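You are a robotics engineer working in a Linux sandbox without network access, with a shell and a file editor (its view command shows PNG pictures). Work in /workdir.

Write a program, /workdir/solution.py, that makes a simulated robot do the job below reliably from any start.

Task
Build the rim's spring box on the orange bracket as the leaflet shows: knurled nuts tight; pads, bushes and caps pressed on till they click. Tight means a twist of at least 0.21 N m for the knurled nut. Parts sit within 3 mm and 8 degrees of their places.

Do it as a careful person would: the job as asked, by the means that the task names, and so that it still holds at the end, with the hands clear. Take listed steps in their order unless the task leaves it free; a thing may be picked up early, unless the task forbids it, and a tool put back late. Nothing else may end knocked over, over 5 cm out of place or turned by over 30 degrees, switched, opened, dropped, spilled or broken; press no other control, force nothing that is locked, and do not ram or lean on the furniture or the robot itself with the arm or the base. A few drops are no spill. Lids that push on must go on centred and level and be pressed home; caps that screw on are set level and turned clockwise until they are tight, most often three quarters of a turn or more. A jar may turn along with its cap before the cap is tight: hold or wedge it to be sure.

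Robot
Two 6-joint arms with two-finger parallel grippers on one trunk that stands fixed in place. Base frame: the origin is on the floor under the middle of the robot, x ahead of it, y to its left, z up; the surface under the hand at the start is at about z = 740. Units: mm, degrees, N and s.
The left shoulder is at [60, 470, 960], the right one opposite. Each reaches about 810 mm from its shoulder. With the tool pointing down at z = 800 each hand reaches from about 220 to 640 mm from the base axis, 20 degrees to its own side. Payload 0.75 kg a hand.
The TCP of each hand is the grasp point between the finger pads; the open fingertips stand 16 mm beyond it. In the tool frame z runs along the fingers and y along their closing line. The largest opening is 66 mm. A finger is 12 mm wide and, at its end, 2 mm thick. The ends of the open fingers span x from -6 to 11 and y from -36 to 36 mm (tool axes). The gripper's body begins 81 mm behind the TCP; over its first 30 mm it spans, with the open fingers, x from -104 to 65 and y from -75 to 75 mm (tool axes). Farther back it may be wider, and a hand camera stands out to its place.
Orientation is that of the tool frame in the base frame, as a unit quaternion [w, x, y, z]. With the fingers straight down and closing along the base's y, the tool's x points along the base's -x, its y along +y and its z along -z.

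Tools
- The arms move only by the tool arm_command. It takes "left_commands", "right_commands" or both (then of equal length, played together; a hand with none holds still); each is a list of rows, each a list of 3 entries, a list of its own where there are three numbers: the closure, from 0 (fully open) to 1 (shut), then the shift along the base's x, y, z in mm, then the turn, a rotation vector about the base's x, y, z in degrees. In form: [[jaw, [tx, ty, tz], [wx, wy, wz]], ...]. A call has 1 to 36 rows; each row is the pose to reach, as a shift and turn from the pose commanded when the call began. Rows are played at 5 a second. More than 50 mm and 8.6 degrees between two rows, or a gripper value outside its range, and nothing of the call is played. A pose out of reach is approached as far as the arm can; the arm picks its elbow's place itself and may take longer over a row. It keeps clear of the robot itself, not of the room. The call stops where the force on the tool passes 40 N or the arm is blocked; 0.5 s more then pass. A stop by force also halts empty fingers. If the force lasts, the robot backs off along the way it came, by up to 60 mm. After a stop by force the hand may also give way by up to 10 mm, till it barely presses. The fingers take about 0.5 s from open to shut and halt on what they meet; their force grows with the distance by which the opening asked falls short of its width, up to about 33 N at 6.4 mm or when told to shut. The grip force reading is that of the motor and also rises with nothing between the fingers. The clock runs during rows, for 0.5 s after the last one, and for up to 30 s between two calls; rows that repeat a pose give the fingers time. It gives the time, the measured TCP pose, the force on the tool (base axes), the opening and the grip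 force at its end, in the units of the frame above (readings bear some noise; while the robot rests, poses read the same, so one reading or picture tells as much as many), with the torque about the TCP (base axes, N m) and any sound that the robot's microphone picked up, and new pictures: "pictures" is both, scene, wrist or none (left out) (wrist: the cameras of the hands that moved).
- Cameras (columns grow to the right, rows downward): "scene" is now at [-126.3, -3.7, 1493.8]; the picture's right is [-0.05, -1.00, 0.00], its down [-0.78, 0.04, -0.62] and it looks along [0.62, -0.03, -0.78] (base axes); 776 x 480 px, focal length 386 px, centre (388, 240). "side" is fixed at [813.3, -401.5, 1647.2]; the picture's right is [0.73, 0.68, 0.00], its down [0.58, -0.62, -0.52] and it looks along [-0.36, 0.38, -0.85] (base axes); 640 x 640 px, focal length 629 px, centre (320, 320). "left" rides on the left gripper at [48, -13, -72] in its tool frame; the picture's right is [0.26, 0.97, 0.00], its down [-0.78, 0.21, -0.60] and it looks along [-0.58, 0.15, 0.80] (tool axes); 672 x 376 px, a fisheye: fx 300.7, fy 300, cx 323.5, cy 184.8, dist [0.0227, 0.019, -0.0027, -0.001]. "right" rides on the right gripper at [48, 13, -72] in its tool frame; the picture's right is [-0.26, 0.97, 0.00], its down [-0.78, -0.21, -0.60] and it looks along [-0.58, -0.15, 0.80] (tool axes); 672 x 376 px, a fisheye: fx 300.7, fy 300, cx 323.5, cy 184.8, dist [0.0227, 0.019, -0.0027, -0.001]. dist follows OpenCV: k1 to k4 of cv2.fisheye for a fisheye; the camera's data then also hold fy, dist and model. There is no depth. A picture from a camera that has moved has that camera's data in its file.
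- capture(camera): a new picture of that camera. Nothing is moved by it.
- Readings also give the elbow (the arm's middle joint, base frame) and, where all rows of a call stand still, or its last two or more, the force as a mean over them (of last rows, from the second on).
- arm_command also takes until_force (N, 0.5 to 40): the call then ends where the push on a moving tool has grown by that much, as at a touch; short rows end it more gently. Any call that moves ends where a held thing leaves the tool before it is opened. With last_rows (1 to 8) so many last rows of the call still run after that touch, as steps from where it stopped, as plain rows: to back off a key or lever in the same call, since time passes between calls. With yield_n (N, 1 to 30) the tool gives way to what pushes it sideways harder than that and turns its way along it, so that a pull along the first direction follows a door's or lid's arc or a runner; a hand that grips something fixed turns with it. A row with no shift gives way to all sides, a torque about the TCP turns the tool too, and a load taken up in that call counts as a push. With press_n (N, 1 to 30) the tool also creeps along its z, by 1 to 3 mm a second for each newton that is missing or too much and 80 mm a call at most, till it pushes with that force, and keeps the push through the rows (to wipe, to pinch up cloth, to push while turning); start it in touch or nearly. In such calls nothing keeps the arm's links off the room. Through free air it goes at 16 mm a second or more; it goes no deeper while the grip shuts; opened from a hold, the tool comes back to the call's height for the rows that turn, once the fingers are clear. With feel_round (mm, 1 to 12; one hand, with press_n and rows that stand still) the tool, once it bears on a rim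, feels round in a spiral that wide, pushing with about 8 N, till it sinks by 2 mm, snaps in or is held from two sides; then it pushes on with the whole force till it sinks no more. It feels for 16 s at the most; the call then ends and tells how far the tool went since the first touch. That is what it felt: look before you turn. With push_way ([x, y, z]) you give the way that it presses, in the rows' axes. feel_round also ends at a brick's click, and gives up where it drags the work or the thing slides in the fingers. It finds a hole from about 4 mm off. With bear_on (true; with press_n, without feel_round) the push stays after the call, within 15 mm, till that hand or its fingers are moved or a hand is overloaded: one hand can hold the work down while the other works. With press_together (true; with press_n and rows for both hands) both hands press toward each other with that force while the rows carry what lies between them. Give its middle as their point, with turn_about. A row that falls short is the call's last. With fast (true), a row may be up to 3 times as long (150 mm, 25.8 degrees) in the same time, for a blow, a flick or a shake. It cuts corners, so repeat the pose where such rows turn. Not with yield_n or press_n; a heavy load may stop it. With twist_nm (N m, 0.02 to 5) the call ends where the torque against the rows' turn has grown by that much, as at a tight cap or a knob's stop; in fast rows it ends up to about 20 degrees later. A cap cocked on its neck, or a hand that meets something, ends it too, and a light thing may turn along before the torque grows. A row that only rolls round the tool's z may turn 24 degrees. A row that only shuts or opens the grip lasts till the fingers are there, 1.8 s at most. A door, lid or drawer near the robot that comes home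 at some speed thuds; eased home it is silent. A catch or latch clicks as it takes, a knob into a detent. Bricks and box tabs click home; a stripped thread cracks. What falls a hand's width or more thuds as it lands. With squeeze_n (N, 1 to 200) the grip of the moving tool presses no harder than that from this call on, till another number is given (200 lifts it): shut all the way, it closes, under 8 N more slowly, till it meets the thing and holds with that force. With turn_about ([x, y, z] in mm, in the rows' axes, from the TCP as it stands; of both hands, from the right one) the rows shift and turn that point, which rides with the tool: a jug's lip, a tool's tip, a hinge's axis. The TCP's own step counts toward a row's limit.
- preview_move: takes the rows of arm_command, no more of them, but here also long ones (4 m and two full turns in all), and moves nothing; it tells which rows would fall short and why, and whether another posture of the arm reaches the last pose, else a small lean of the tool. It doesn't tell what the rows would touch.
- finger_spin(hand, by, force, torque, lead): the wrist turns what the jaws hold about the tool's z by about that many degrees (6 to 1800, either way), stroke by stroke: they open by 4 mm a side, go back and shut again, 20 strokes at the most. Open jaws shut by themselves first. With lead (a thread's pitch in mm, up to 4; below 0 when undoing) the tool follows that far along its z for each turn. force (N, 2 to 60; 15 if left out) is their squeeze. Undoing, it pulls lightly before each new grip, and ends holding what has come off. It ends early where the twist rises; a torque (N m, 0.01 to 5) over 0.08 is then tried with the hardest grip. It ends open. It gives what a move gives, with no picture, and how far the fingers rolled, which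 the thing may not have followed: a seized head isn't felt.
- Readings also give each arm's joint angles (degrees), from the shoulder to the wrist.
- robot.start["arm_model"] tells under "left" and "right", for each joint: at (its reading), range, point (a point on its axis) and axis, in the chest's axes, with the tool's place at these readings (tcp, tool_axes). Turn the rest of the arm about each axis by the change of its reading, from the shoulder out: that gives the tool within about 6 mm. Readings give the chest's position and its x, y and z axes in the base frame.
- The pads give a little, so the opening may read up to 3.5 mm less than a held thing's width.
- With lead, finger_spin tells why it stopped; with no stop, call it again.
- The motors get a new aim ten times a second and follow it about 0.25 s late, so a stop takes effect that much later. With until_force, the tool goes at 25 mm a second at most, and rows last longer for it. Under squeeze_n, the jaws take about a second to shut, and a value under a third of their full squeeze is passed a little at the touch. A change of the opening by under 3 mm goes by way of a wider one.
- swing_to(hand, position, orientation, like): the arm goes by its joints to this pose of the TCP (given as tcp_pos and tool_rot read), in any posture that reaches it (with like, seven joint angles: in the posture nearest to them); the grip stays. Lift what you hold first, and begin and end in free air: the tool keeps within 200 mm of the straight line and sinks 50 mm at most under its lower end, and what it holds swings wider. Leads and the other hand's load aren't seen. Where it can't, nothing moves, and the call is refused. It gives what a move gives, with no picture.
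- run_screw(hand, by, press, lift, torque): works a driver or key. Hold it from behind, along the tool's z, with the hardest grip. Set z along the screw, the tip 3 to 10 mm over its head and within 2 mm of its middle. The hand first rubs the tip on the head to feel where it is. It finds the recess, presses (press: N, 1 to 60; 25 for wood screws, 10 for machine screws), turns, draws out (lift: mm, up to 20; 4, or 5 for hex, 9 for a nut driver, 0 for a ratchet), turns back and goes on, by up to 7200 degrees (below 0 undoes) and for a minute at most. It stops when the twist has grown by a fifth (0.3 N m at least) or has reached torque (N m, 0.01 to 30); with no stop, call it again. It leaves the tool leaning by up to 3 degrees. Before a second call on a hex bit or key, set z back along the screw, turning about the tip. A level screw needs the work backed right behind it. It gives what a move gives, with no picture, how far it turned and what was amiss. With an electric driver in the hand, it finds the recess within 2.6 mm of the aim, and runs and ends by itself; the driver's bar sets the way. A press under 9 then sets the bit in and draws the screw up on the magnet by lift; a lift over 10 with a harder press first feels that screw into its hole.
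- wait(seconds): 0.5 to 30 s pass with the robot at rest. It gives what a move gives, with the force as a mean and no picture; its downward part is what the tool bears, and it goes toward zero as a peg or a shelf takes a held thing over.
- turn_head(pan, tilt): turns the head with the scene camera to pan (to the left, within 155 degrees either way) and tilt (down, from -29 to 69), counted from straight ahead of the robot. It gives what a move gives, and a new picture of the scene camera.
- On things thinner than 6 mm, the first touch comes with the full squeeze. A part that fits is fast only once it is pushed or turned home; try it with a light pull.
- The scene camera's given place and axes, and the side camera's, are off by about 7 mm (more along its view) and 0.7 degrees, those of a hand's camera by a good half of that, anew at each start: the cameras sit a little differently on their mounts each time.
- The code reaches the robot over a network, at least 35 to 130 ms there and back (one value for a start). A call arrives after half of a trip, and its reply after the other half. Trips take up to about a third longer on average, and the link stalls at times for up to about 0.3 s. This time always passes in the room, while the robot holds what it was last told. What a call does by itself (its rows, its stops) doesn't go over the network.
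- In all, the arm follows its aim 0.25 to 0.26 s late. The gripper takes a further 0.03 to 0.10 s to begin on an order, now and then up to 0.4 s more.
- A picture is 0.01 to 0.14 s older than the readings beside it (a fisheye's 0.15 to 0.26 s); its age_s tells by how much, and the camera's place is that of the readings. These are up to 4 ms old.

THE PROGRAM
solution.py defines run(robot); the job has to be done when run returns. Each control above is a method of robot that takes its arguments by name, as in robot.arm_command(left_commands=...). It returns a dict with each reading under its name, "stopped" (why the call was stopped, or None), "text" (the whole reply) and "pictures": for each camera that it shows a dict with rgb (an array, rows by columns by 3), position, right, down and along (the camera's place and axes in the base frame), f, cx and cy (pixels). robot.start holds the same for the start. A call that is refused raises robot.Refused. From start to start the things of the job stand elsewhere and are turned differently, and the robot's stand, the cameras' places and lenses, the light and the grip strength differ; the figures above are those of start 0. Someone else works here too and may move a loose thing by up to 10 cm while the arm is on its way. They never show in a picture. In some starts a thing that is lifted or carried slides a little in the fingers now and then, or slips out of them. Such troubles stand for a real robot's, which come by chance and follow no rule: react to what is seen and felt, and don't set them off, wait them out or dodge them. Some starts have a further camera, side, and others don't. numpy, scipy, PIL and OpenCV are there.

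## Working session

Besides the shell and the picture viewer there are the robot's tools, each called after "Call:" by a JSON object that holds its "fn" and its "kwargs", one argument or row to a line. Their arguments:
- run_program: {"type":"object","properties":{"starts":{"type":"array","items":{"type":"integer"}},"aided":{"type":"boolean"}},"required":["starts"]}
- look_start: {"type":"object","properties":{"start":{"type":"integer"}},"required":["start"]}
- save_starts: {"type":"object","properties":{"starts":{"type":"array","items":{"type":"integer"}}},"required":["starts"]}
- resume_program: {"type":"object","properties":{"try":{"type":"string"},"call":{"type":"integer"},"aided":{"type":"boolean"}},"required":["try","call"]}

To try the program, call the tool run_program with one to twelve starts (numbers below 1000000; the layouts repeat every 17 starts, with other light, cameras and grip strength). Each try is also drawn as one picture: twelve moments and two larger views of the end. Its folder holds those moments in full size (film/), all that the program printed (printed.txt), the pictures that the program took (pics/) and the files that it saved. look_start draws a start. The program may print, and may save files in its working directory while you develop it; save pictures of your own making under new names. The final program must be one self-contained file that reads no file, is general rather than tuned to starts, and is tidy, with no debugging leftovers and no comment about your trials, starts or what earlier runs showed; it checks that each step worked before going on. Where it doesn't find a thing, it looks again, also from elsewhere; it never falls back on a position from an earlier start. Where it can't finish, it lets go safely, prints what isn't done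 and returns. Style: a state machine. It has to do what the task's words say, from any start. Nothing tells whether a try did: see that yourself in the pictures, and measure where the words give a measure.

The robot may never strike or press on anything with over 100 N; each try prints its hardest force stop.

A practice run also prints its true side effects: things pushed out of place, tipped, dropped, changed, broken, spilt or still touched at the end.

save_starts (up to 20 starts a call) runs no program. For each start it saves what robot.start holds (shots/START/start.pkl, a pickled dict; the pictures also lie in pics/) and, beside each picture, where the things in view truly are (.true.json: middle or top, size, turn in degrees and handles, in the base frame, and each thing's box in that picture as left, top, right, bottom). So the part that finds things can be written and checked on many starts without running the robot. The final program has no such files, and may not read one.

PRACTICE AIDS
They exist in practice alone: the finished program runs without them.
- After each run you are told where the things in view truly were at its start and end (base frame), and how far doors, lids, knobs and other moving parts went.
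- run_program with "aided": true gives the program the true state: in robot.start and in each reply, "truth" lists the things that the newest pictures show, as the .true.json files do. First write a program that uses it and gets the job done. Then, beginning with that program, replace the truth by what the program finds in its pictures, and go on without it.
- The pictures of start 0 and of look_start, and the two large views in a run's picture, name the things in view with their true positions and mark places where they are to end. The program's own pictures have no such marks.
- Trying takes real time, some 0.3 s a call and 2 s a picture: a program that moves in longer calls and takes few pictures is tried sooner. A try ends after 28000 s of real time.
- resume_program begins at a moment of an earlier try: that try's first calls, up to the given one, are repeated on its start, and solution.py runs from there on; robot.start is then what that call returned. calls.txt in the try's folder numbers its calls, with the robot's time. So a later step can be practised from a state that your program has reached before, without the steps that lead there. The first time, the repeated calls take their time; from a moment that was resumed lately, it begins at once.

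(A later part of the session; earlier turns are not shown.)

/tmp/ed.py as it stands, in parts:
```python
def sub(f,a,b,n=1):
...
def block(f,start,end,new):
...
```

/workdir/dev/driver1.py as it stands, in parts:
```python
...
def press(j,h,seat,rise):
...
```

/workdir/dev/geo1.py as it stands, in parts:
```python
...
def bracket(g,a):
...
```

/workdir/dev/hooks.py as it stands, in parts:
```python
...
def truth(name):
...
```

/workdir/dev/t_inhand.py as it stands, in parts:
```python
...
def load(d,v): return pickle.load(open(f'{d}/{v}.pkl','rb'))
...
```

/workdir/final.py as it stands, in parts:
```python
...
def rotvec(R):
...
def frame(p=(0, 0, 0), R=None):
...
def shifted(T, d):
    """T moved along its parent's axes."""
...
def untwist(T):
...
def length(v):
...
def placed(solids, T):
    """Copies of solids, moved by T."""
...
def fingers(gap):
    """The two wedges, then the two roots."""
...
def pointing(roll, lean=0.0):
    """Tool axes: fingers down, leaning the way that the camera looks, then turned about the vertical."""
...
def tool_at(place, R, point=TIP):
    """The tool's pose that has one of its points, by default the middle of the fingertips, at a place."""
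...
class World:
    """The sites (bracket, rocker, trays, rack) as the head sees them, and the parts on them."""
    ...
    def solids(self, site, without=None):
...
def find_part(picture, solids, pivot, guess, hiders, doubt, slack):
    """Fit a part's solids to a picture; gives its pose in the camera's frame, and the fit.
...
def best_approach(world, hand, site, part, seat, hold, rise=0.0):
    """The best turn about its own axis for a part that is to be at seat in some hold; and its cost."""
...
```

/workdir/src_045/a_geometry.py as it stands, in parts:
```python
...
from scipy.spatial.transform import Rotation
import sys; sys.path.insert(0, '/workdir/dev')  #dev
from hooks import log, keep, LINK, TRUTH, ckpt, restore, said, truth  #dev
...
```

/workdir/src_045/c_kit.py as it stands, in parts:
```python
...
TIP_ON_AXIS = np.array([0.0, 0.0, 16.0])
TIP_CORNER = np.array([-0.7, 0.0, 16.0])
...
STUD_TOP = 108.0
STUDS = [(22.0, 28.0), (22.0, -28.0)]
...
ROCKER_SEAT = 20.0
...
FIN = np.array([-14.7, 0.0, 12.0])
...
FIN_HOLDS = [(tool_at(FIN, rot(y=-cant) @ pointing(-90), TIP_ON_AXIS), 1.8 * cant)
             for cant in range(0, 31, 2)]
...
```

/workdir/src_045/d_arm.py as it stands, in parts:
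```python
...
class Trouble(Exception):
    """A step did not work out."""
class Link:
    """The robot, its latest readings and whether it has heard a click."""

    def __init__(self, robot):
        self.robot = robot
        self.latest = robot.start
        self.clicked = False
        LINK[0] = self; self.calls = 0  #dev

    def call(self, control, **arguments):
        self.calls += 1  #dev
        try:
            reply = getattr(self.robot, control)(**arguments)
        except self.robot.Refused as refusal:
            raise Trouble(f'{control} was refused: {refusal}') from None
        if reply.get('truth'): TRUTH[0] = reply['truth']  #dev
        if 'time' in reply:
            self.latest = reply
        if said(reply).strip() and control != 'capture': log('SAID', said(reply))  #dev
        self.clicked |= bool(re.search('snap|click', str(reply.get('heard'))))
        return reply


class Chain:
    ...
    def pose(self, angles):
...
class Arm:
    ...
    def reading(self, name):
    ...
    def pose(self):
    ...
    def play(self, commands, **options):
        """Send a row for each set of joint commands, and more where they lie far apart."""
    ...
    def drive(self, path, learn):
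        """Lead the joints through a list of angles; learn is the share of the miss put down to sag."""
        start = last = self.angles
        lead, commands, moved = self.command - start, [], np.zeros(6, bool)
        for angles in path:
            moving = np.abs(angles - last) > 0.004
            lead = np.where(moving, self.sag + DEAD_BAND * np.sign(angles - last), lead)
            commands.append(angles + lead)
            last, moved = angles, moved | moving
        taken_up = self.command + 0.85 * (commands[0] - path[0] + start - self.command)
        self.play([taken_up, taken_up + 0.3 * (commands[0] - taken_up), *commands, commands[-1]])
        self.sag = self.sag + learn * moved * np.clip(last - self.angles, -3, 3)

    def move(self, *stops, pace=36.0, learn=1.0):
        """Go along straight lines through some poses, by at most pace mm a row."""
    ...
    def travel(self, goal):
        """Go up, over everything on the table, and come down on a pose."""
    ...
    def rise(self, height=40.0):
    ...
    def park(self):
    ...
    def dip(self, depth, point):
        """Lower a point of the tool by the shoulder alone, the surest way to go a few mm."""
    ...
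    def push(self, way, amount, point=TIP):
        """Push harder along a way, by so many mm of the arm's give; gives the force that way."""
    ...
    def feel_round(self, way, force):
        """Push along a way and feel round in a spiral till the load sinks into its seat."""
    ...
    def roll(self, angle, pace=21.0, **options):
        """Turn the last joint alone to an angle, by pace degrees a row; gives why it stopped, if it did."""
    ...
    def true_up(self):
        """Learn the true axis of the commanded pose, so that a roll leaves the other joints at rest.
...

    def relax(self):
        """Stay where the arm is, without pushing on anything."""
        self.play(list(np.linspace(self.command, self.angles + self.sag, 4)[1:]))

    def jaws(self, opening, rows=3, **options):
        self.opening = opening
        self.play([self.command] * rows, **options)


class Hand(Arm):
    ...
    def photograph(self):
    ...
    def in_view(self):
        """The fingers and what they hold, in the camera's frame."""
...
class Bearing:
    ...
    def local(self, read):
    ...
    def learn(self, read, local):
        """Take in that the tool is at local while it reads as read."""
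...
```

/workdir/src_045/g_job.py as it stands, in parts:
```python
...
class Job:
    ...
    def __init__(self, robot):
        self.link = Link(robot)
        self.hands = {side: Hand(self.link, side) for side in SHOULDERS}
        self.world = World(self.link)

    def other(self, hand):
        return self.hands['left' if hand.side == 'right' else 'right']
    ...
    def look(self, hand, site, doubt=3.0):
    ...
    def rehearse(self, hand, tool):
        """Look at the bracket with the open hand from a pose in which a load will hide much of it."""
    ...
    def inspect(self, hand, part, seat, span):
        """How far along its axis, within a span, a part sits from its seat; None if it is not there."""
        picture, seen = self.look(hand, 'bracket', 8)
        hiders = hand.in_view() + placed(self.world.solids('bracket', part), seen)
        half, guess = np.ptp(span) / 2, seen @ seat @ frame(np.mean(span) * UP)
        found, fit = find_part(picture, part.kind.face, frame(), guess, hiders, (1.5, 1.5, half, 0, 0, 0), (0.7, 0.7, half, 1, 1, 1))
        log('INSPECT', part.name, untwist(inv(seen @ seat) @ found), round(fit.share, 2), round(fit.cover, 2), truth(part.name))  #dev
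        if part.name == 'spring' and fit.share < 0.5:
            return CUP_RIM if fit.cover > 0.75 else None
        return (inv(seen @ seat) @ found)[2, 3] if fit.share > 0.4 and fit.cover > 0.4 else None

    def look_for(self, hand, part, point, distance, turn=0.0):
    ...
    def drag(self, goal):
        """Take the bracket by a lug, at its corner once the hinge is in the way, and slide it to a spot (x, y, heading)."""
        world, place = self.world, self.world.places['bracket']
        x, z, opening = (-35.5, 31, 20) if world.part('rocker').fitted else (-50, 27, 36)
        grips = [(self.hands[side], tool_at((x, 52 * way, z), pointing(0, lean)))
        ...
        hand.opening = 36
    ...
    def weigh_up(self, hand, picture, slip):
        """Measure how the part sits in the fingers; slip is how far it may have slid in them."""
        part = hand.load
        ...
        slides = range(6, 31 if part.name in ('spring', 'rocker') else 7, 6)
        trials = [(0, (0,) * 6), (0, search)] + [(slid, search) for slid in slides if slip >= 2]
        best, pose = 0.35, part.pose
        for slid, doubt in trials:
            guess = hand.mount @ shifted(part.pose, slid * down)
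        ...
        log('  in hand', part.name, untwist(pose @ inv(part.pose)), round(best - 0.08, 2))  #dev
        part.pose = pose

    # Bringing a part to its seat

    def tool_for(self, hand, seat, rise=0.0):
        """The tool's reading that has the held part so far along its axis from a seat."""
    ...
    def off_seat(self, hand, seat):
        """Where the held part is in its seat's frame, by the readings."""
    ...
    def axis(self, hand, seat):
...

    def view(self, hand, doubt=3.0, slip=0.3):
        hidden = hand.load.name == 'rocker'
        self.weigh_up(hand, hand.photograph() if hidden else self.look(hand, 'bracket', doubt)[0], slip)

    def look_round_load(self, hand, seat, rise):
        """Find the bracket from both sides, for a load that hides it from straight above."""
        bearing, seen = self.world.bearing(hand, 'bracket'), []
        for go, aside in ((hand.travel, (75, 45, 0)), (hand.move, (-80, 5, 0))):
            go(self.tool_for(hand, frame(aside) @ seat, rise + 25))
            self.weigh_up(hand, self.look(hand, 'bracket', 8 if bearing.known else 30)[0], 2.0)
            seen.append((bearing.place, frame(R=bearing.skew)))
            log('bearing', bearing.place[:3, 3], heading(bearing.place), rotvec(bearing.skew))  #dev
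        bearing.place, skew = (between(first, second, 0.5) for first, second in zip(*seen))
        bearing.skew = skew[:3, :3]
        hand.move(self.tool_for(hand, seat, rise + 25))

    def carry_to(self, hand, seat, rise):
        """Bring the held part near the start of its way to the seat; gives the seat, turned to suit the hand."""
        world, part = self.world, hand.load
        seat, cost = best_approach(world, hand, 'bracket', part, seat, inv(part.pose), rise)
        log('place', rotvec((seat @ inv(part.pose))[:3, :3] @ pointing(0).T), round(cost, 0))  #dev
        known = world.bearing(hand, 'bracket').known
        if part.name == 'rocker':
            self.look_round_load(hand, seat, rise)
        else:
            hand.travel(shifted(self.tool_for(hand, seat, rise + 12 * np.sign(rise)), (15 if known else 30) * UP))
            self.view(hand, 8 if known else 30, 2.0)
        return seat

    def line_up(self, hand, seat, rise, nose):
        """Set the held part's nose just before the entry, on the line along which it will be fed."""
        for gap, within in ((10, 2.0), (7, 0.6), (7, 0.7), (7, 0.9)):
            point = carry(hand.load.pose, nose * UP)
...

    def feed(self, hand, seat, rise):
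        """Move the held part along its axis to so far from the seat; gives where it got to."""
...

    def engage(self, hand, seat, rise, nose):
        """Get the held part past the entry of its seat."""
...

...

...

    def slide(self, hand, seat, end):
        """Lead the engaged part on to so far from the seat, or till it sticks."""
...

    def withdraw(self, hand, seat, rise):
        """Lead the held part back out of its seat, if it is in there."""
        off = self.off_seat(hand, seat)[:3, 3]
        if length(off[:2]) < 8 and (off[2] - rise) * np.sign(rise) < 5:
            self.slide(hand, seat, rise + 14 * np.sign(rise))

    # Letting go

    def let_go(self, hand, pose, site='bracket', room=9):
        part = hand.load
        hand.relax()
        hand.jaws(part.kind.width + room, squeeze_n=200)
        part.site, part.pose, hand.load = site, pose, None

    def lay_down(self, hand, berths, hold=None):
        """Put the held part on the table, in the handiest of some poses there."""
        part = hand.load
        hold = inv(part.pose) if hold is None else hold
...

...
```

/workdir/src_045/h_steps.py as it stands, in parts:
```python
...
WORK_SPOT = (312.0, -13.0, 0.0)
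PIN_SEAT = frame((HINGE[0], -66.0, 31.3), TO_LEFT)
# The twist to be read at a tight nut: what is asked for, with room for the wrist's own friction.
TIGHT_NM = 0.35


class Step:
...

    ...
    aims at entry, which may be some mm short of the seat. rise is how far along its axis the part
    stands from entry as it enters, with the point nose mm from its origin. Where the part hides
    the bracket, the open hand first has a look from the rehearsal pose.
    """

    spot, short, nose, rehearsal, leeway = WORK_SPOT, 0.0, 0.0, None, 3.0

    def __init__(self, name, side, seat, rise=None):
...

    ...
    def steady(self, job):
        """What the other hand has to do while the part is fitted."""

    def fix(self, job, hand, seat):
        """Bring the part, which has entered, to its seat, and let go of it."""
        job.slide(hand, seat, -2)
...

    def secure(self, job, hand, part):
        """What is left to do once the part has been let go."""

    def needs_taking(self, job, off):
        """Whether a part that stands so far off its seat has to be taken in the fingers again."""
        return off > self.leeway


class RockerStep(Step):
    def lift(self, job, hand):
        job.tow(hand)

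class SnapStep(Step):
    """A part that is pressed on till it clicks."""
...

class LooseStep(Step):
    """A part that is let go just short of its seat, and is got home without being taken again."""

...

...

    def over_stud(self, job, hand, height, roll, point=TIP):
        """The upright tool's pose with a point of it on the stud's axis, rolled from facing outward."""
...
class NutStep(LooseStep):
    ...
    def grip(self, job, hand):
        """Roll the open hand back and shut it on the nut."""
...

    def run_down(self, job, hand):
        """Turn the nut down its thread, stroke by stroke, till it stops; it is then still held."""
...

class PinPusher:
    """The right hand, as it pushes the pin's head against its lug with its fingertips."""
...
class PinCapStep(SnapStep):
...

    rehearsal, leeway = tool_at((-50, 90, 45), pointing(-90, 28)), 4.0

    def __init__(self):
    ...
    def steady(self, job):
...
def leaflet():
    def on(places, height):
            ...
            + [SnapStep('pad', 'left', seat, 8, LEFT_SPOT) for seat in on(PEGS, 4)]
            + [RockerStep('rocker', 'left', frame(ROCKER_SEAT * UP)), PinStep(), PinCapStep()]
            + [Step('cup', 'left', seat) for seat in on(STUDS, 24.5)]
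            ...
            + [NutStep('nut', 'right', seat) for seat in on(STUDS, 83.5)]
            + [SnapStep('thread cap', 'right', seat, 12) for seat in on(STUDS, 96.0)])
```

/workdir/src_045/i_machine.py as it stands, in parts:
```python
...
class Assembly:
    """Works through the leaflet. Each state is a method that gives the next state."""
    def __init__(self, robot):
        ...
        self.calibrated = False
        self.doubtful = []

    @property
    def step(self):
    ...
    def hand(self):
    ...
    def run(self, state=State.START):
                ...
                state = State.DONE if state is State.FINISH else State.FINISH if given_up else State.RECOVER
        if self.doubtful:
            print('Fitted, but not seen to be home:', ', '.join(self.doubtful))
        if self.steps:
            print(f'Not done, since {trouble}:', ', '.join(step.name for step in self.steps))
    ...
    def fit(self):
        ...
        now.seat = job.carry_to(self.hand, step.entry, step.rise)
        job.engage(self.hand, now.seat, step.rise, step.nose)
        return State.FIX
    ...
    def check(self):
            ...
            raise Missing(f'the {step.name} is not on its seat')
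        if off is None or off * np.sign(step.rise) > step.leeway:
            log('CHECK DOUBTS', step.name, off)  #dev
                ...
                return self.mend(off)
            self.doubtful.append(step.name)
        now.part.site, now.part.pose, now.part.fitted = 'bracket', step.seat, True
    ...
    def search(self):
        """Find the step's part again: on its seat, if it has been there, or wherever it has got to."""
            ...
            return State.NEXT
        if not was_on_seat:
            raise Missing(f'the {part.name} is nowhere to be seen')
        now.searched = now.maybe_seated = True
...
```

```bash
cd /workdir; cat > /tmp/e1.py <<'E'
import sys; sys.path.insert(0,'/workdir/dev')
from ed import *
# --- arm
sub('d_arm.py','"""The robot, its latest readings and whether it has heard a click."""','"""The robot, its latest readings, and whether it has heard a part click on and not pop off again."""')
sub('d_arm.py',"""        self.clicked |= bool(re.search('snap|click', str(reply.get('heard'))))
""","""        for sound in re.findall('snap|click|pop', str(reply.get('heard'))):
            self.clicked = sound != 'pop'
""")
sub('d_arm.py',"""        self.sag = self.sag + learn * moved * np.clip(last - self.angles, -3, 3)
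""","""        if length(self.reading('force')) < 19:
            self.sag = np.clip(self.sag + learn * moved * np.clip(last - self.angles, -3, 3), -8, 8)
""")
block('d_arm.py','    def relax(self):','    def jaws(','''    def relax(self, share=1.0):
        """Stay where the arm is, and give up some share of what it pushes with."""
        self.play(list(np.linspace(self.command, self.command + share * (self.angles + self.sag - self.command), 4)[1:]))

''')
# --- job
sub('g_job.py',"""x, z, opening = (-35.5, 31, 20) if world.part('rocker').fitted else (-50, 27, 36)""","""x, z, opening = (-35.5, 31, 20) if world.part('rocker').fitted else (-39.5, 23, 36)""")
sub('g_job.py',"Take the bracket by a lug, at its corner once the hinge is in the way, and slide it to a spot (x, y, heading).","Take the bracket by a lug, beside its hole and the hinge, and slide it to a spot (x, y, heading).")
sub('g_job.py',"""        return (inv(seen @ seat) @ found)[2, 3] if fit.share > 0.4 and fit.cover > 0.4 else None
""","""        off = (inv(seen @ seat) @ found)[2, 3]
        return off if fit.share > 0.4 and fit.cover > 0.4 and off > min(span[0], -5) + (span[0] < -5) else None
""")
block('g_job.py','    def view(self, hand, doubt','    def line_up(','''    def view(self, hand, doubt=3.0, slip=0.3):
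        """Measure anew where the held part is over the bracket."""
        if hand.load.name == 'rocker':
            self.weigh_up(hand, hand.photograph(), slip)
            self.watch(hand, doubt)
        else:
            self.weigh_up(hand, self.look(hand, 'bracket', doubt)[0], slip)

    def watch(self, hand, doubt):
        """Correct a hand's bearing by where the other hand sees its load, which hides the bracket from it."""
        watcher, bearing, part = self.other(hand), self.world.bearing(hand, 'bracket'), hand.load
        picture, seen = self.look(watcher, 'bracket', 8)
        tool = seen @ bearing.local(hand.pose)
        hiders = watcher.in_view() + placed(fingers(hand.gap), tool) + placed(self.world.solids('bracket'), seen)
        reach = min(doubt, 15)
        found, fit = find_part(picture, part.kind.solids, frame(FIN), tool @ part.pose, hiders,
                               (reach, reach, reach / 3, 0, 0, 0), (reach, reach, 2, 0.7, 0.7, 2))
        log('WATCH', untwist(inv(tool @ part.pose) @ found), round(fit.share, 2), 'sees', untwist(inv(seen) @ found), truth('rocker'), truth('bracket'), [(x['name'], x.get('yaw'), x.get('tilt')) for x in (TRUTH[0] or []) if x['name'].endswith(('rocker', 'bracket'))])  #dev
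        if fit.share > 0.6:
            bearing.learn(hand.pose, inv(seen) @ found @ inv(part.pose))

    def carry_to(self, hand, seat, rise):
        """Bring the held part near the start of its way to the seat; gives the seat, turned to suit the hand."""
        world, part = self.world, hand.load
        seat, cost = best_approach(world, hand, 'bracket', part, seat, inv(part.pose), rise)
        log('place', rotvec((seat @ inv(part.pose))[:3, :3] @ pointing(0).T), round(cost, 0))  #dev
        known = world.bearing(hand, 'bracket').known
        hand.travel(shifted(self.tool_for(hand, seat, rise + 12 * np.sign(rise)), (15 if known else 30) * UP))
        self.view(hand, 8 if known else 30, 2.0)
        return seat

''')
block('g_job.py','    def engage(','    def slide(','''    def engage(self, hand, seat, rise, nose, bite):
        """Get the held part past the entry of its seat by bite mm."""
        out = np.sign(rise)

        def entered():
            return (rise - self.off_seat(hand, seat)[2, 3]) * out > bite or self.link.clicked

        for _ in range(4):
            self.line_up(hand, seat, rise, nose)
            if seat[2, 2] > 0.9:
                hand.dip(self.off_seat(hand, seat)[2, 3] - rise + bite + 1.5, hand.load.pose[:3, 3])
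                log('dip', self.off_seat(hand, seat)[:3, 3], hand.reading('force'))  #dev
            else:
                self.feed(hand, seat, rise - (bite + 2) * out)
            if not entered():
                self.push(hand, seat, rise, 5)
            if hand.load.name == 'rocker':
                self.view(hand, 4, 1.0)
            if not entered():
                log('MISSED at', self.off_seat(hand, seat)[:3, 3])  #dev
                hand.feel_round(-out * self.axis(hand, seat), 6)
                log('felt', self.off_seat(hand, seat)[:3, 3])  #dev
                self.view(hand, 8, 1.0)
            if entered():
                return
            hand.relax()
            self.feed(hand, seat, rise + 14 * out)
            self.view(hand, 8, 2.0)
        raise Trouble(f'the {hand.load.name} does not go on')

''')
block('g_job.py','    def withdraw(','    def lay_down(','''    def withdraw(self, hand, seat, rise):
        """Lead the held part straight back out of its seat, if it is in there."""
        off, out = self.off_seat(hand, seat)[:3, 3], np.sign(rise)
        if length(off[:2]) < 25 and (off[2] - rise) * out < 5:
            hand.move(shifted(hand.pose, (rise + 14 * out - off[2]) * self.axis(hand, seat)), pace=5, learn=0)

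    # Letting go

    def let_go(self, hand, pose, site='bracket', room=9):
        """Open the fingers while they still bear on the part a little, since a pull would draw it off again."""
        part = hand.load
        hand.relax(0.5)
        hand.jaws(part.kind.width + room, squeeze_n=200)
        part.site, part.pose, hand.load = site, pose, None
        hand.relax()

''')
sub('g_job.py',"""        self.world = World(self.link)
""","""        self.world = World(self.link)
        self.doubts = []
""")
# --- steps
sub('h_steps.py','''# The twist to be read at a tight nut: what is asked for, with room for the wrist's own friction.
TIGHT_NM = 0.35
''','''# The least twist to be read at a tight nut, with room for the wrist's own friction, and the twist that is aimed at.
TIGHT_NM, AMPLE_NM = 0.25, 0.33
''')
sub('h_steps.py','''    stands from entry as it enters, with the point nose mm from its origin. Where the part hides
    the bracket, the open hand first has a look from the rehearsal pose.
    """

    spot, short, nose, rehearsal, leeway = WORK_SPOT, 0.0, 0.0, None, 3.0
''','''    stands from entry as it enters, with the point nose mm from its origin, and bite how much farther
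    it has surely entered. Where the part hides the bracket, the open hand first has a look from the
    rehearsal pose.
    """

    spot, short, nose, bite, rehearsal, leeway = WORK_SPOT, 0.0, 0.0, 2.5, None, 3.0
''')
sub('h_steps.py','''    def needs_taking(self, job, off):
        """Whether a part that stands so far off its seat has to be taken in the fingers again."""
        return off > self.leeway


class RockerStep(Step):
    def lift(self, job, hand):
''','''    def is_home(self, job, off):
        """Whether a part that is seen so far off its seat is home."""
        return off * np.sign(self.rise) <= self.leeway

    def needs_taking(self, job, off):
        """Whether a part that stands so far off its seat has to be taken in the fingers again."""
        return off > self.leeway


class RockerStep(Step):
    """The rocker hides the studs from the hand that holds it, so the other hand watches from the side."""

    bite, rehearsal = 5.5, frame((0, 0, STUD_TOP + 10)) @ FIN_HOLDS[0][0]
    lookout = frame((18, -185, 209), pointing(90, 35))

    def __init__(self):
        super().__init__('rocker', 'left', frame(ROCKER_SEAT * UP))

    def prepare(self, job, hand, part):
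        hand.park()
        job.rehearse(job.other(hand), self.lookout)
        job.rehearse(hand, self.rehearsal)

    def lift(self, job, hand):
''')
sub('h_steps.py',"RockerStep('rocker', 'left', frame(ROCKER_SEAT * UP))","RockerStep()")
block('h_steps.py','''    def fix(self, job, hand, seat):
        if not job.link.clicked:''','class LooseStep','''    def press(self, job, hand, seat):
        """Press a little harder; gives the force."""
        return job.push(hand, seat, self.rise, 5)

    def fix(self, job, hand, seat):
        if not job.link.clicked:
            job.slide(hand, seat, -2)
        for _ in range(10):
            if job.link.clicked or self.press(job, hand, seat) > 30:
                break
        if not job.link.clicked:
            raise Trouble(f'the {self.name} does not click')
        job.let_go(hand, seat)

    def is_home(self, job, off):
        return job.link.clicked and super().is_home(job, off)

    def needs_taking(self, job, off):
        return not job.link.clicked


''')
block('h_steps.py','    def run_down(','class PinPusher','''    def stroke(self, job, hand, starting):
        """Turn the nut by one stroke, pressing it on if it has yet to take; gives whether it has stopped."""
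        self.grip(job, hand)
        for _ in range(3 * starting):
            if hand.push(-UP, 4) > 5:
                break
        stopped = hand.roll(115, 10, twist_nm=0.17)
        if starting and not stopped:
            hand.relax()
        return bool(stopped)

    def tighten(self, hand):
        """Turn on by small steps till the twist is ample or the fingers slip; gives the highest twist."""
        torques, peak = [0.0], 0.0
        while len(torques) < 11 and peak < AMPLE_NM and torques[-1] > peak - 0.06:
            hand.roll(hand.command[5] + (4.0 if torques[-1] < 0.15 else 2.0))
            torques.append(-hand.pose[:3, 2] @ hand.reading('torque'))
            peak = max(peak, np.mean(torques[-2:]), torques[-1] - 0.03)
        log('TORQUE', np.round(torques, 2).tolist(), round(peak, 3), truth('nut'))  #dev
        return peak

    def secure(self, job, hand, part):
        """Run the nut down its thread and tighten it."""
        hand.rise()
        hand.opening = 44
        hand.true_up()
        hand.travel(self.over_stud(job, hand, STUD_TOP + 12, 0, TIP_ON_AXIS))
        slips = 0
        for count in range(18):
            twist = self.tighten(hand) if self.stroke(job, hand, count < 2) else 0.0
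            hand.jaws(44)
            slips += twist > 0.15
            if twist >= TIGHT_NM:
                return
            if slips == 4:
                return job.doubts.append(f'the fingers slip on a nut at {twist:.2f} N m')
        raise Trouble('the nut does not come to its seat')


''')
sub('h_steps.py',"""    rehearsal, leeway = tool_at((-50, 90, 45), pointing(-90, 28)), 4.0
""","""    bite, rehearsal, leeway = 4.0, tool_at((-50, 90, 45), pointing(-90, 28)), 4.0
""")
sub('h_steps.py',"""    def secure(self, job, hand, part):
        hand.rise(25)
        self.steady(job)
""","""    def press(self, job, hand, seat):
        job.other(hand).push(job.axis(hand, seat), 4, TIP_CORNER)
        return super().press(job, hand, seat)

    def secure(self, job, hand, part):
        job.other(hand).relax()
        hand.rise(25)
        self.steady(job)
""")
sub('h_steps.py',"SnapStep('thread cap', 'right', seat, 12) for seat in on(STUDS, 96.0)","SnapStep('thread cap', 'right', seat, 10.7) for seat in on(STUDS, 97.3)")
# --- machine
sub('i_machine.py',"""        self.doubtful = []
""","")
sub('i_machine.py',"""        if self.doubtful:
            print('Fitted, but not seen to be home:', ', '.join(self.doubtful))
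""","""        for doubt in self.job.doubts:
            print('Perhaps not done:', doubt)
""")
sub('i_machine.py',"job.engage(self.hand, now.seat, step.rise, step.nose)","job.engage(self.hand, now.seat, step.rise, step.nose, step.bite)")
sub('i_machine.py',"""        if off is None or off * np.sign(step.rise) > step.leeway:""","""        if off is None or not step.is_home(self.job, off):""")
sub('i_machine.py',"self.doubtful.append(step.name)","self.job.doubts.append(f'a {step.name} is not seen to be home')")
sub('i_machine.py',"""        if not was_on_seat:
            raise Missing""","""        if now.searched or not was_on_seat:
            now.setbacks += 2
            raise Missing""")
E
python3 /tmp/e1.py && grep -n "min(span" src/g_job.py
```

```text
94:        return off if fit.share > 0.4 and fit.cover > 0.4 and off > min(span[0], -5) + (span[0] < -5) else None
```

```bash
cd /workdir; cat > /tmp/e2.py <<'E'
import sys; sys.path.insert(0,'/workdir/dev')
from ed import *
sub('g_job.py',"off > min(span[0], -5) + (span[0] < -5) else None","off > min(span[0] + 1, -5) else None")
sub('g_job.py','''"""Measure how the part sits in the fingers; slip is how far it may have slid in them."""''','''"""Measure how the part sits in the fingers, in which it may have slid by slip; gives whether it was found."""''')
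sub('g_job.py',"""        trials = [(0, (0,) * 6), (0, search)] + [(slid, search) for slid in slides if slip >= 2]
""","""        trials = [(0, (0,) * 6), (0, search)] + [(slid, search) for slid in slides if slip >= 2]
        trials += [(0, (3, 0, 3, 12, 15, 0))] * (swing >= 2)
""")
sub('g_job.py',"""        part.pose = pose

    # Bringing""","""        part.pose = pose
        return best > 0.6

    # Bringing""")
block('g_job.py','    def view(self, hand, doubt','    def watch(','''    def view(self, hand, doubt=3.0, slip=0.3):
        """Measure anew where the held part is over the bracket; gives whether the rocker, if that is it, was found."""
        if hand.load.name == 'rocker':
            found = self.weigh_up(hand, hand.photograph(), slip)
            return self.watch(hand, doubt) or found
        self.weigh_up(hand, self.look(hand, 'bracket', doubt)[0], slip)
        return True

''')
sub('g_job.py',"""            bearing.learn(hand.pose, inv(seen) @ found @ inv(part.pose))
""","""            bearing.learn(hand.pose, inv(seen) @ found @ inv(part.pose))
        return fit.share > 0.6
""")
sub('g_job.py',"""            if hand.load.name == 'rocker':
                self.view(hand, 4, 1.0)
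            if not entered():
""","""            sure = hand.load.name != 'rocker' or self.view(hand, 4, 1.0)
            if sure and not entered():
""")
sub('g_job.py',"""                self.view(hand, 8, 1.0)
            if entered():
""","""                sure = self.view(hand, 8, 1.0)
            if sure and entered():
""")
E
python3 /tmp/e2.py; cat solution.py; cat > solution.py <<'E'
import sys; sys.path.insert(0,'/workdir/src')
from i_machine import *
def run(robot):
    m=Assembly(robot); m.steps=m.steps[4:5]; m.run()
E
python3 -c "import solution"
```

```text
import sys; sys.path.insert(0,'/workdir/src')
from i_machine import *
```

Call:
{"fn": "run_program", "kwargs": {
  "starts": [2,13,14,4],
  "aided": true
}}

```text
start 2: the program ran to its end; ended at 200 s after 118 calls; force stops 0; side effects: none; picture: runs/046_start2/film.png
truly, at the start (base frame, mm): rim bracket middle [532.0, -4.0, 794.0], turned -78.0 degrees; rocker plate middle [666.0, 257.0, 754.0], turned -58.0 degrees; hinge pin middle [695.0, -197.0, 770.0], turned 12.0 degrees; spring cup middle [492.0, 307.0, 757.0], turned -86.0 degrees; coil spring middle [511.0, -158.0, 774.0], turned -89.0 degrees; spring keeper middle [514.0, -258.0, 758.0], turned -89.0 degrees; keeper washer middle [458.0, -160.0, 761.0], turned -89.0 degrees; spring cup middle [495.0, 257.0, 757.0], turned -86.0 degrees; coil spring middle [512.0, -208.0, 774.0], turned -19.0 degrees; spring keeper middle [515.0, -308.0, 758.0], turned -89.0 degrees; keeper washer middle [459.0, -210.0, 761.0], turned -89.0 degrees; pin cap middle [671.0, -79.0, 770.0], turned 12.0 degrees; bump pad middle [437.0, 353.0, 760.0], turned -86.0 degrees; mounting bush middle [443.0, 253.0, 759.0], turned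 -86.0 degrees; knurled nut middle [461.0, -260.0, 758.0], turned -89.0 degrees; thread cap middle [408.0, -211.0, 759.0], turned -89.0 degrees
truly, at the end (base frame, mm): rim bracket middle [312.0, 3.0, 794.0], turned -90.0 degrees; rocker plate middle [319.0, 2.0, 771.0], turned -89.0 degrees; hinge pin middle [695.0, -197.0, 770.0], turned 12.0 degrees; spring cup middle [492.0, 307.0, 757.0], turned -86.0 degrees; coil spring middle [511.0, -158.0, 774.0], turned -89.0 degrees; spring keeper middle [514.0, -258.0, 758.0], turned -89.0 degrees; keeper washer middle [458.0, -160.0, 761.0], turned -89.0 degrees; spring cup middle [495.0, 257.0, 757.0], turned -86.0 degrees; coil spring middle [512.0, -208.0, 774.0], turned -19.0 degrees; spring keeper middle [515.0, -308.0, 758.0], turned -89.0 degrees; keeper washer middle [459.0, -210.0, 761.0], turned -89.0 degrees; pin cap middle [671.0, -79.0, 770.0], turned 12.0 degrees; bump pad middle [437.0, 353.0, 760.0], turned -86.0 degrees; mounting bush middle [443.0, 253.0, 759.0], turned -86.0 degrees; knurled nut middle [461.0, -260.0, 758.0], turned -89.0 degrees; thread cap middle [408.0, -211.0, 759.0], turned -89.0 degrees

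start 13: the program ran to its end; ended at 312 s after 181 calls; force stops 0; side effects: none; picture: runs/046_start13/film.png
truly, at the start (base frame, mm): rim bracket middle [585.0, 18.0, 794.0], turned -76.0 degrees; rocker plate middle [679.0, 230.0, 754.0], turned -88.0 degrees; hinge pin middle [704.0, -291.0, 770.0], turned -4.0 degrees; spring cup middle [521.0, 340.0, 757.0], turned -69.0 degrees; coil spring middle [587.0, -183.0, 774.0], turned -94.0 degrees; spring keeper middle [580.0, -283.0, 758.0], turned -94.0 degrees; keeper washer middle [534.0, -179.0, 761.0], turned -94.0 degrees; spring cup middle [539.0, 293.0, 757.0], turned -69.0 degrees; coil spring middle [583.0, -233.0, 774.0], turned -24.0 degrees; spring keeper middle [576.0, -333.0, 758.0], turned -94.0 degrees; keeper washer middle [531.0, -229.0, 761.0], turned -94.0 degrees; pin cap middle [712.0, -171.0, 770.0], turned -4.0 degrees; bump pad middle [455.0, 368.0, 760.0], turned -69.0 degrees; mounting bush middle [490.0, 275.0, 759.0], turned -69.0 degrees; knurled nut middle [527.0, -279.0, 758.0], turned -94.0 degrees; thread cap middle [479.0, -225.0, 759.0], turned -94.0 degrees
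truly, at the end (base frame, mm): rim bracket middle [309.0, -14.0, 794.0], turned -89.0 degrees; rocker plate middle [315.0, -14.0, 771.0], turned -89.0 degrees; hinge pin middle [704.0, -291.0, 770.0], turned -4.0 degrees; spring cup middle [521.0, 340.0, 757.0], turned -69.0 degrees; coil spring middle [587.0, -183.0, 774.0], turned -94.0 degrees; spring keeper middle [580.0, -283.0, 758.0], turned -94.0 degrees; keeper washer middle [534.0, -179.0, 761.0], turned -94.0 degrees; spring cup middle [539.0, 293.0, 757.0], turned -69.0 degrees; coil spring middle [583.0, -233.0, 774.0], turned -24.0 degrees; spring keeper middle [576.0, -333.0, 758.0], turned -94.0 degrees; keeper washer middle [531.0, -229.0, 761.0], turned -94.0 degrees; pin cap middle [712.0, -171.0, 770.0], turned -4.0 degrees; bump pad middle [455.0, 368.0, 760.0], turned -69.0 degrees; mounting bush middle [490.0, 275.0, 759.0], turned -69.0 degrees; knurled nut middle [527.0, -279.0, 758.0], turned -94.0 degrees; thread cap middle [479.0, -225.0, 759.0], turned -94.0 degrees

start 14: the program ran to its end; ended at 312 s after 175 calls; force stops 0; side effects: none; picture: runs/046_start14/film.png
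truly, at the start (base frame, mm): rim bracket middle [566.0, 16.0, 794.0], turned -78.0 degrees; rocker plate middle [663.0, 244.0, 754.0], turned -107.0 degrees; hinge pin middle [677.0, -278.0, 770.0], turned 9.0 degrees; spring cup middle [500.0, 311.0, 757.0], turned -91.0 degrees; coil spring middle [504.0, -176.0, 774.0], turned -90.0 degrees; spring keeper middle [505.0, -276.0, 758.0], turned -90.0 degrees; keeper washer middle [451.0, -176.0, 761.0], turned -90.0 degrees; spring cup middle [499.0, 261.0, 757.0], turned -91.0 degrees; coil spring middle [504.0, -226.0, 774.0], turned -20.0 degrees; spring keeper middle [505.0, -326.0, 758.0], turned -90.0 degrees; keeper washer middle [451.0, -226.0, 761.0], turned -90.0 degrees; pin cap middle [659.0, -160.0, 770.0], turned 9.0 degrees; bump pad middle [449.0, 362.0, 760.0], turned -91.0 degrees; mounting bush middle [447.0, 262.0, 759.0], turned -91.0 degrees; knurled nut middle [452.0, -276.0, 758.0], turned -90.0 degrees; thread cap middle [399.0, -226.0, 759.0], turned -90.0 degrees
truly, at the end (base frame, mm): rim bracket middle [309.0, -7.0, 794.0], turned -88.0 degrees; rocker plate middle [315.0, -8.0, 771.0], turned -88.0 degrees; hinge pin middle [677.0, -278.0, 770.0], turned 9.0 degrees; spring cup middle [500.0, 311.0, 757.0], turned -91.0 degrees; coil spring middle [504.0, -176.0, 774.0], turned -90.0 degrees; spring keeper middle [505.0, -276.0, 758.0], turned -90.0 degrees; keeper washer middle [451.0, -176.0, 761.0], turned -90.0 degrees; spring cup middle [499.0, 261.0, 757.0], turned -91.0 degrees; coil spring middle [504.0, -226.0, 774.0], turned -20.0 degrees; spring keeper middle [505.0, -326.0, 758.0], turned -90.0 degrees; keeper washer middle [451.0, -226.0, 761.0], turned -90.0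 degrees; pin cap middle [659.0, -160.0, 770.0], turned 9.0 degrees; bump pad middle [449.0, 362.0, 760.0], turned -91.0 degrees; mounting bush middle [447.0, 262.0, 759.0], turned -91.0 degrees; knurled nut middle [452.0, -276.0, 758.0], turned -90.0 degrees; thread cap middle [399.0, -226.0, 759.0], turned -90.0 degrees

start 4: the program ran to its end; ended at 293 s after 166 calls; force stops 0; side effects: none; picture: runs/046_start4/film.png
truly, at the start (base frame, mm): rim bracket middle [609.0, 28.0, 794.0], turned -85.0 degrees; rocker plate middle [659.0, 229.0, 754.0], turned -76.0 degrees; hinge pin middle [676.0, -246.0, 770.0], turned -12.0 degrees; spring cup middle [479.0, 324.0, 757.0], turned -69.0 degrees; coil spring middle [521.0, -153.0, 774.0], turned -64.0 degrees; spring keeper middle [565.0, -243.0, 758.0], turned -64.0 degrees; keeper washer middle [473.0, -176.0, 761.0], turned -64.0 degrees; spring cup middle [497.0, 278.0, 757.0], turned -69.0 degrees; coil spring middle [543.0, -198.0, 774.0], turned 6.0 degrees; spring keeper middle [586.0, -288.0, 758.0], turned -64.0 degrees; keeper washer middle [495.0, -221.0, 761.0], turned -64.0 degrees; pin cap middle [700.0, -128.0, 770.0], turned -12.0 degrees; bump pad middle [413.0, 353.0, 760.0], turned -69.0 degrees; mounting bush middle [448.0, 259.0, 759.0], turned -69.0 degrees; knurled nut middle [517.0, -266.0, 758.0], turned -64.0 degrees; thread cap middle [448.0, -244.0, 759.0], turned -64.0 degrees
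truly, at the end (base frame, mm): rim bracket middle [327.0, -5.0, 794.0], turned -86.0 degrees; rocker plate middle [333.0, -5.0, 771.0], turned -86.0 degrees; hinge pin middle [676.0, -246.0, 770.0], turned -12.0 degrees; spring cup middle [479.0, 324.0, 757.0], turned -69.0 degrees; coil spring middle [521.0, -153.0, 774.0], turned -64.0 degrees; spring keeper middle [565.0, -243.0, 758.0], turned -64.0 degrees; keeper washer middle [473.0, -176.0, 761.0], turned -64.0 degrees; spring cup middle [497.0, 278.0, 757.0], turned -69.0 degrees; coil spring middle [543.0, -198.0, 774.0], turned 6.0 degrees; spring keeper middle [586.0, -288.0, 758.0], turned -64.0 degrees; keeper washer middle [495.0, -221.0, 761.0], turned -64.0 degrees; pin cap middle [700.0, -128.0, 770.0], turned -12.0 degrees; bump pad middle [413.0, 353.0, 760.0], turned -69.0 degrees; mounting bush middle [448.0, 259.0, 759.0], turned -69.0 degrees; knurled nut middle [517.0, -266.0, 758.0], turned -64.0 degrees; thread cap middle [448.0, -244.0, 759.0], turned -64.0 degrees
```

```bash
cd /workdir; ./S 046; for s in 2 13 14 4; do echo == $s; W=250 ./L 046_start$s "FIT rocker" "play|settle|part \[|sight" | sed -n '1,/SECURE/p' | sed "s/'rim bracket', //; s/'rocker plate', //" | cut -c1-215; done
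```

```text
046_start2 steps=19 
046_start4 steps=19 
046_start13 steps=19 
046_start14 steps=19 #101 the left arm was stopped in row 8 (left hand): the held thing left the tool|
== 2
83 ==== FIT rocker
83 place [-0. 0.7 -90.1] 20.0
85 in hand rocker [-0.8 0.1 9.1 0.4 3.5 -0.] 0.91
86 WATCH [-0.6 0.5 0.9 -0.3 -0.1 -0.2] 0.94 sees [-0.6 -0.3 128. 2.7 0.2 0.] TRUE TRUE [311.0,4.0,794.0] [(-89.0, 0)]
89 in hand rocker [0.1 0.1 0.2 0. -0. 0.] 0.87
90 WATCH [0.3 -0.4 0.5 0. -0.1 0.] 0.91 sees [1.9 -1.7 120.3 0.3 -0.3 0.1] TRUE TRUE [311.0,4.0,794.0] [(-89.0, 0)]
90 line up 0.9 12.5 [0.3 -0.3 0.1]
94 in hand rocker [-0. -0. 0.1 0. -0. -0.] 0.87
95 WATCH [-0.1 0.2 0.3 -0.1 -0.1 -0.] 0.93 sees [0.2 -0.7 115.4 0.1 0.1 0.1] TRUE TRUE [311.0,4.0,794.0] [(-89.0, 0)]
95 line up 0.7 7.4 [0.1 0.1 0.1]
96 dip [-0.4 0.9 83.8] [-4.7, 6.8, -4.8]
97 push 5 -4.3 [-0.6 0.7 80.5] [1.3 0.5 0.] [-1.5, 1.9, -4.3]
98 in hand rocker [-0. -0.1 0.1 -0.1 0. 0.] 0.86
99 WATCH [0.2 0.1 -0.1 0.1 0.2 0.1] 0.96 sees [-0.4 0.8 100.3 1.4 0.7 0.1] TRUE TRUE [311.0,4.0,794.0] [(-89.0, 0)]
99 ==== FIX rocker
100 feed 59.7 [0.9 -1. 61.4] [-0.3 -0.2 -0.2] [1.5, 0.1, -3.3]
101 feed 39.1 [0.6 -0.7 43.5] [-0.7 -0.5 0.1] [0.4, -0.1, -1.5]
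102 feed 18.6 [0.1 0.4 21.6] [-0.5 -0.3 -0.3] [0.1, -0.1, -2.5]
103 feed -2.0 [1.6 -2.3 5.1] [-1.1 -0.2 0.3] [-3.2, 4.5, -1.2]
106 ==== SECURE rocker
== 13
148 ==== FIT rocker
148 place [2. 2.7 -90.1] 78.0
150 in hand rocker [-0.1 -0. -0.2 0.2 -0.1 0.] 0.9
151 WATCH [-0.5 -0.1 0.8 -0.3 -0.2 -0.1] 0.81 sees [-4.2 -1.2 133. -1.2 -0.5 -0.2] TRUE TRUE [307.0,-13.0,794.0] [(-89.0, 0)]
154 in hand rocker [0. 0. -0. 0. 0. 0.] 0.92
155 WATCH [0.3 0.3 -0.4 -0.1 -0.2 0.] 0.89 sees [2.1 -1.2 122. -0.3 1.1 -0.] TRUE TRUE [307.0,-13.0,794.0] [(-89.0, 0)]
155 line up 1.5 14.2 [-0.3 1.1 -0.]
158 in hand rocker [0. 0. -0. 0. -0. 0.] 0.89
159 WATCH [-0.1 0.1 -0.1 0. -0. 0.] 0.86 sees [0.3 -1.7 117.3 -0.2 0.4 0.1] TRUE TRUE [307.0,-13.0,794.0] [(-89.0, 0)]
159 line up 0.4 9.4 [-0.2 0.4 0.1]
160 dip [-0.6 0.4 81.6] [-3.3, 6.1, -4.5]
161 in hand rocker [-0. -0. 0. -0. -0. -0.] 0.91
162 WATCH [0.2 0.2 -0.2 0. -0.1 0.2] 0.88 sees [-0.4 0.6 101.3 1. 0.9 0.3] TRUE TRUE [307.0,-13.0,794.0] [(-89.0, 0)]
162 ==== FIX rocker
163 feed 60.5 [0.7 -0.5 59.5] [-0.2 -0.2 -0.] [-0.4, 0.2, -1.9]
164 feed 39.7 [0.9 -0.4 38.3] [-0.3 -0.2 0.2] [-0.2, 0.4, -3.1]
165 feed 18.8 [0.7 -0.2 19.3] [-0.1 -0.4 -0.2] [-0.4, -0.3, -1.9]
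166 feed -2.0 [0. 0.4 -0.1] [-0.4 0. 0.2] [-2.5, 6.1, 1.7]
169 ==== SECURE rocker
== 14
138 ==== FIT rocker
138 place [-0.6 -0.1 -90.] 22.0
140 in hand rocker [-0.2 -0.1 -0.3 0.1 -0. -0.] 0.93
141 WATCH [-0.3 0.7 0.7 -0.2 0.1 0.2] 0.85 sees [2.6 -0.8 132.5 -1.4 1.1 0.] TRUE TRUE [308.0,-7.0,794.0] [(-88.0, 0)]
144 in hand rocker [-0.1 0. 0. -0. 0. -0.1] 0.93
145 WATCH [0. -1.1 0.3 -0.2 0.1 -0.1] 0.93 sees [0.7 -3.1 120. -0.2 -0.2 -0.2] TRUE TRUE [308.0,-7.0,794.0] [(-88.0, 0)]
145 line up 1.2 12.4 [-0.2 -0.2 -0.2]
152 in hand rocker [-0. 0. 0. -0. 0. -0.] 0.93
153 WATCH [-0.1 0.2 0.2 -0.1 0.2 0.3] 0.95 sees [-0.1 -0.8 114.4 0.3 0.5 0.4] TRUE TRUE [308.0,-7.0,794.0] [(-88.0, 0)]
153 line up 0.6 6.4 [0.3 0.5 0.4]
154 dip [-0.4 -0.1 81.6] [-2.8, 5.3, -5.0]
155 in hand rocker [-0. 0. 0.2 -0.1 -0. 0.] 0.95
156 WATCH [-0. -0.5 0.2 0.1 -0. -0.2] 0.89 sees [-0.3 -0.6 101.6 1.5 0.8 0.2] TRUE TRUE [308.0,-7.0,794.0] [(-88.0, 0)]
156 ==== FIX rocker
157 feed 60.7 [0. 0.1 62.1] [-0.2 -0.2 -0.4] [5.7, -11.3, -7.0]
158 feed 39.8 [-0.4 -1.3 44.4] [-0.4 0.1 -0.1] [0.3, 0.1, -2.8]
159 feed 18.9 [0.2 -0.6 25.4] [-0.7 -0.3 0.1] [0.2, -1.0, -2.4]
160 feed -2.0 [0.6 -2.1 4.2] [-0.6 -0.2 0.1] [-4.2, 8.7, -1.3]
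163 ==== SECURE rocker
== 4
132 ==== FIT rocker
132 place [0.6 1.2 -90.] 78.0
134 in hand rocker [-0.2 -0. 0.1 -0. 0. -0.1] 0.91
135 WATCH [-0.5 0.8 0.5 -0.3 0.2 -0.4] 0.89 sees [-2.4 0.9 135.6 -0.8 -0.1 -0.2] TRUE TRUE [326.0,-4.0,794.0] [(-86.0, 0)]
139 in hand rocker [-0. 0. 0. 0. 0. -0.] 0.89
140 WATCH [0.4 -0.7 0.7 -0.1 0.1 0.3] 0.91 sees [2.1 -1.7 118. 0.2 0.1 0.6] TRUE TRUE [326.0,-4.0,794.0] [(-86.0, 0)]
140 line up 1.5 10.3 [0.2 0.1 0.6]
142 in hand rocker [-0. 0. 0. 0. 0. -0.] 0.9
143 WATCH [-0.1 0. -0.1 0.1 -0.1 -0.1] 0.92 sees [0.6 -0.2 111.6 0.3 -0.1 -0.1] TRUE TRUE [326.0,-4.0,794.0] [(-86.0, 0)]
143 line up 0.5 3.6 [0.3 -0.1 -0.1]
144 dip [-0.9 0.9 83.9] [-4.0, 7.3, -4.6]
145 push 5 -2.6 [-1.1 1.1 81.8] [1.2 0.6 -0.5] [0.5, -1.1, -2.6]
146 in hand rocker [-0.1 -0. 0. -0.1 0. 0.] 0.86
147 WATCH [0. -0.1 -0.3 -0.1 0. 0.1] 0.91 sees [-1. 1. 101.5 1.1 0.5 -0.4] TRUE TRUE [326.0,-4.0,794.0] [(-86.0, 0)]
147 ==== FIX rocker
148 feed 60.6 [0.3 -1. 63.2] [-0.1 0.1 -0.] [-0.8, 0.5, -3.0]
149 feed 39.7 [0.6 -1. 43.3] [-0.5 -0.2 -0.3] [0.6, -0.8, -1.9]
150 feed 18.9 [-0. 0.5 22.2] [-0.5 -0.2 -0.3] [-0.2, -0.7, -2.7]
151 feed -2.0 [0.6 -1.3 2.7] [-0.5 -0.1 -0.3] [-2.8, 6.7, -2.4]
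154 ==== SECURE rocker
```

```bash
cd /workdir; W=170 ./L 046_start14 "FETCH rocker" "play|settle|part \[|sight" | sed -n '1,/FIT rocker/p' | cut -c1-170; for s in 13 4; do grep -E "====|survey bracket|drag" runs/046_start$s/log.txt | cut -c1-90 | head -24; done
```

```text
74 ==== FETCH rocker
84 hold rocker tool [7.9 -7.9 -89.8] 32.0
91 gap 5.4 25.0
91 off [-0.3 -0.4 -0.1]
92 tow [657.5 275.1] [3.7 9.5 -0.1 0.6 0.2 0.3] [-0.2 0.2 -0.3 -0.1 0.3 -0.1] [7.3, -4.9, -2.5]
93 tow [652.3 304.7] [2.8 5.7 -0.6 -0.3 -0.3 0.5] [-0.5 0.2 -0.3 -0.1 0.1 -0.2] [-12.9, 2.1, 1.7]
94 tow [647.1 334.2] [1.6 3.5 -0.8 0.3 0.1 0.1] [-0.5 0.3 -0.6 -0.1 0.3 -0.2] [12.1, -4.1, -2.6]
95 tow [641.9 363.8] [0.7 2.4 -0.9 -0.3 0.2 0.6] [-0.6 0.4 -0.7 -0. 0.4 -0.2] [10.3, -3.1, -3.1]
96 tow [636.7 393.3] [1.2 -0.3 -1.2 0.1 0.1 -0.] [-0.6 0.6 -0.8 -0.1 0.5 -0.2] [12.4, -3.2, -3.1]
97 tow [631.5 422.9] [1.2 3.4 -1.2 0. -0. 0.4] [-0.7 0.7 -0.8 -0.1 0.5 -0.2] [12.7, -3.2, -2.6]
98 tow [626.3 452.4] [1.7 0.4 -1. -0.2 -0.3 0.7] [-0.8 0.8 -0.8 0. 0.5 -0.] [11.2, -2.6, -2.1]
99 tow [610.1 452.8] [2.2 -4. -1. -0.2 -0.2 -0.3] [-0.7 0.8 -0.8 0.1 0.5 -0.] [12.2, -0.2, -1.9]
100 tow [594. 453.2] [1.3 -5. -1.1 -0.2 -0.1 -0.7] [-0.5 0.8 -0.8 0.1 0.5 -0.1] [11.3, 0.0, -2.9]
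101 SAID stopped in row 8 (left hand): the held thing left the tool; the commanded pose is now the measured one
101 TROUBLE the left arm was stopped in row 8 (left hand): the held thing left the tool; the commanded pose is now the measured one
101 ==== RECOVER rocker
101 CKPT trouble101 call 101
109 ==== SEARCH rocker
109 ==== SURVEY rocker
114 survey bracket [318. -7.2] 3.2 0.73 0.83
114 survey rocker [587.9 455.7] -14.9 0.9 0.78
114 survey right tray [463.1 -247.3] 0.7 0.68 0.94
114 survey left tray [477.2 284.3] -0.3 0.69 0.83
114 survey rack [689.3 -272.4] 10.2 0.68 0.79
114 ==== NEXT rocker
114 CKPT 18 call 114
114 ==== FETCH rocker
124 hold rocker tool [0. 0. -90.] 4.0
134 gap 3.8 25.0
134 off [-0.5 0.2 -0.5]
135 tow [587.9 455.7] [0.4 -0.8 0.2 0.2 0.2 -0.4] [0. 0.1 -0.1 -0.1 0.1 -0.1] [-6.5, 0.6, -0.1]
138 in hand rocker [-0.8 0.1 -0.3 -0.3 0.4 0.] 0.94
138 ==== FIT rocker
[   0.0 #0] ==== START rocker
[   9.4 #4] ==== SURVEY rocker
[  11.3 #6] survey bracket [597.5  29. ] 15.0 0.87 0.89
[  11.3 #6] ==== NEXT rocker
[  11.3 #6] ==== BRING rocker
[  11.3 #6] drag left [  0. -27.   0.]
[  71.7 #51] ==== SURVEY rocker
[  78.3 #54] survey bracket [352.9 -11.2] 2.7 0.9 0.86
[  78.3 #54] ==== NEXT rocker
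[  78.3 #54] ==== BRING rocker
[  78.3 #54] drag left [0. 0. 0.]
[ 107.8 #71] ==== SURVEY rocker
[ 114.4 #74] survey bracket [325.2  -9.7] 6.0 0.75 0.82
[ 114.4 #74] ==== NEXT rocker
[ 114.4 #74] ==== BRING rocker
[ 114.4 #74] drag left [0. 0. 0.]
[ 140.6 #91] ==== SURVEY rocker
[ 147.2 #94] survey bracket [327.9 -13.3] 5.2 0.77 0.83
[ 147.2 #94] ==== NEXT rocker
[ 147.2 #94] ==== BRING rocker
[ 147.2 #94] drag left [0. 0. 0.]
[ 175.8 #111] ==== SURVEY rocker
[ 182.0 #114] survey bracket [318.3  -7. ] 1.5 0.74 0.82
[ 182.0 #114] ==== NEXT rocker
[   0.0 #0] ==== START rocker
[   8.3 #4] ==== SURVEY rocker
[  10.3 #6] survey bracket [605.2  17.2] 4.3 0.89 0.97
[  10.3 #6] ==== NEXT rocker
[  10.3 #6] ==== BRING rocker
[  10.3 #6] drag left [  0. -27.   0.]
[  78.1 #52] ==== SURVEY rocker
[  84.3 #55] survey bracket [359.7  -9.6] 0.1 0.92 0.92
[  84.3 #55] ==== NEXT rocker
[  84.3 #55] ==== BRING rocker
[  84.3 #55] drag left [0. 0. 0.]
[ 118.2 #75] ==== SURVEY rocker
[ 124.2 #78] survey bracket [323.9 -14.5] 4.8 0.74 0.88
[ 124.2 #78] ==== NEXT rocker
[ 124.2 #78] ==== BRING rocker
[ 124.2 #78] drag left [0. 0. 0.]
[ 150.7 #95] ==== SURVEY rocker
[ 157.2 #98] survey bracket [320.6 -12.4] 3.2 0.75 0.86
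[ 157.2 #98] ==== NEXT rocker
[ 157.2 #98] ==== FETCH rocker
[ 235.8 #132] ==== FIT rocker
[ 255.1 #147] ==== FIX rocker
[ 268.8 #154] ==== SECURE rocker
[ 268.8 #154] ==== CHECK rocker
```

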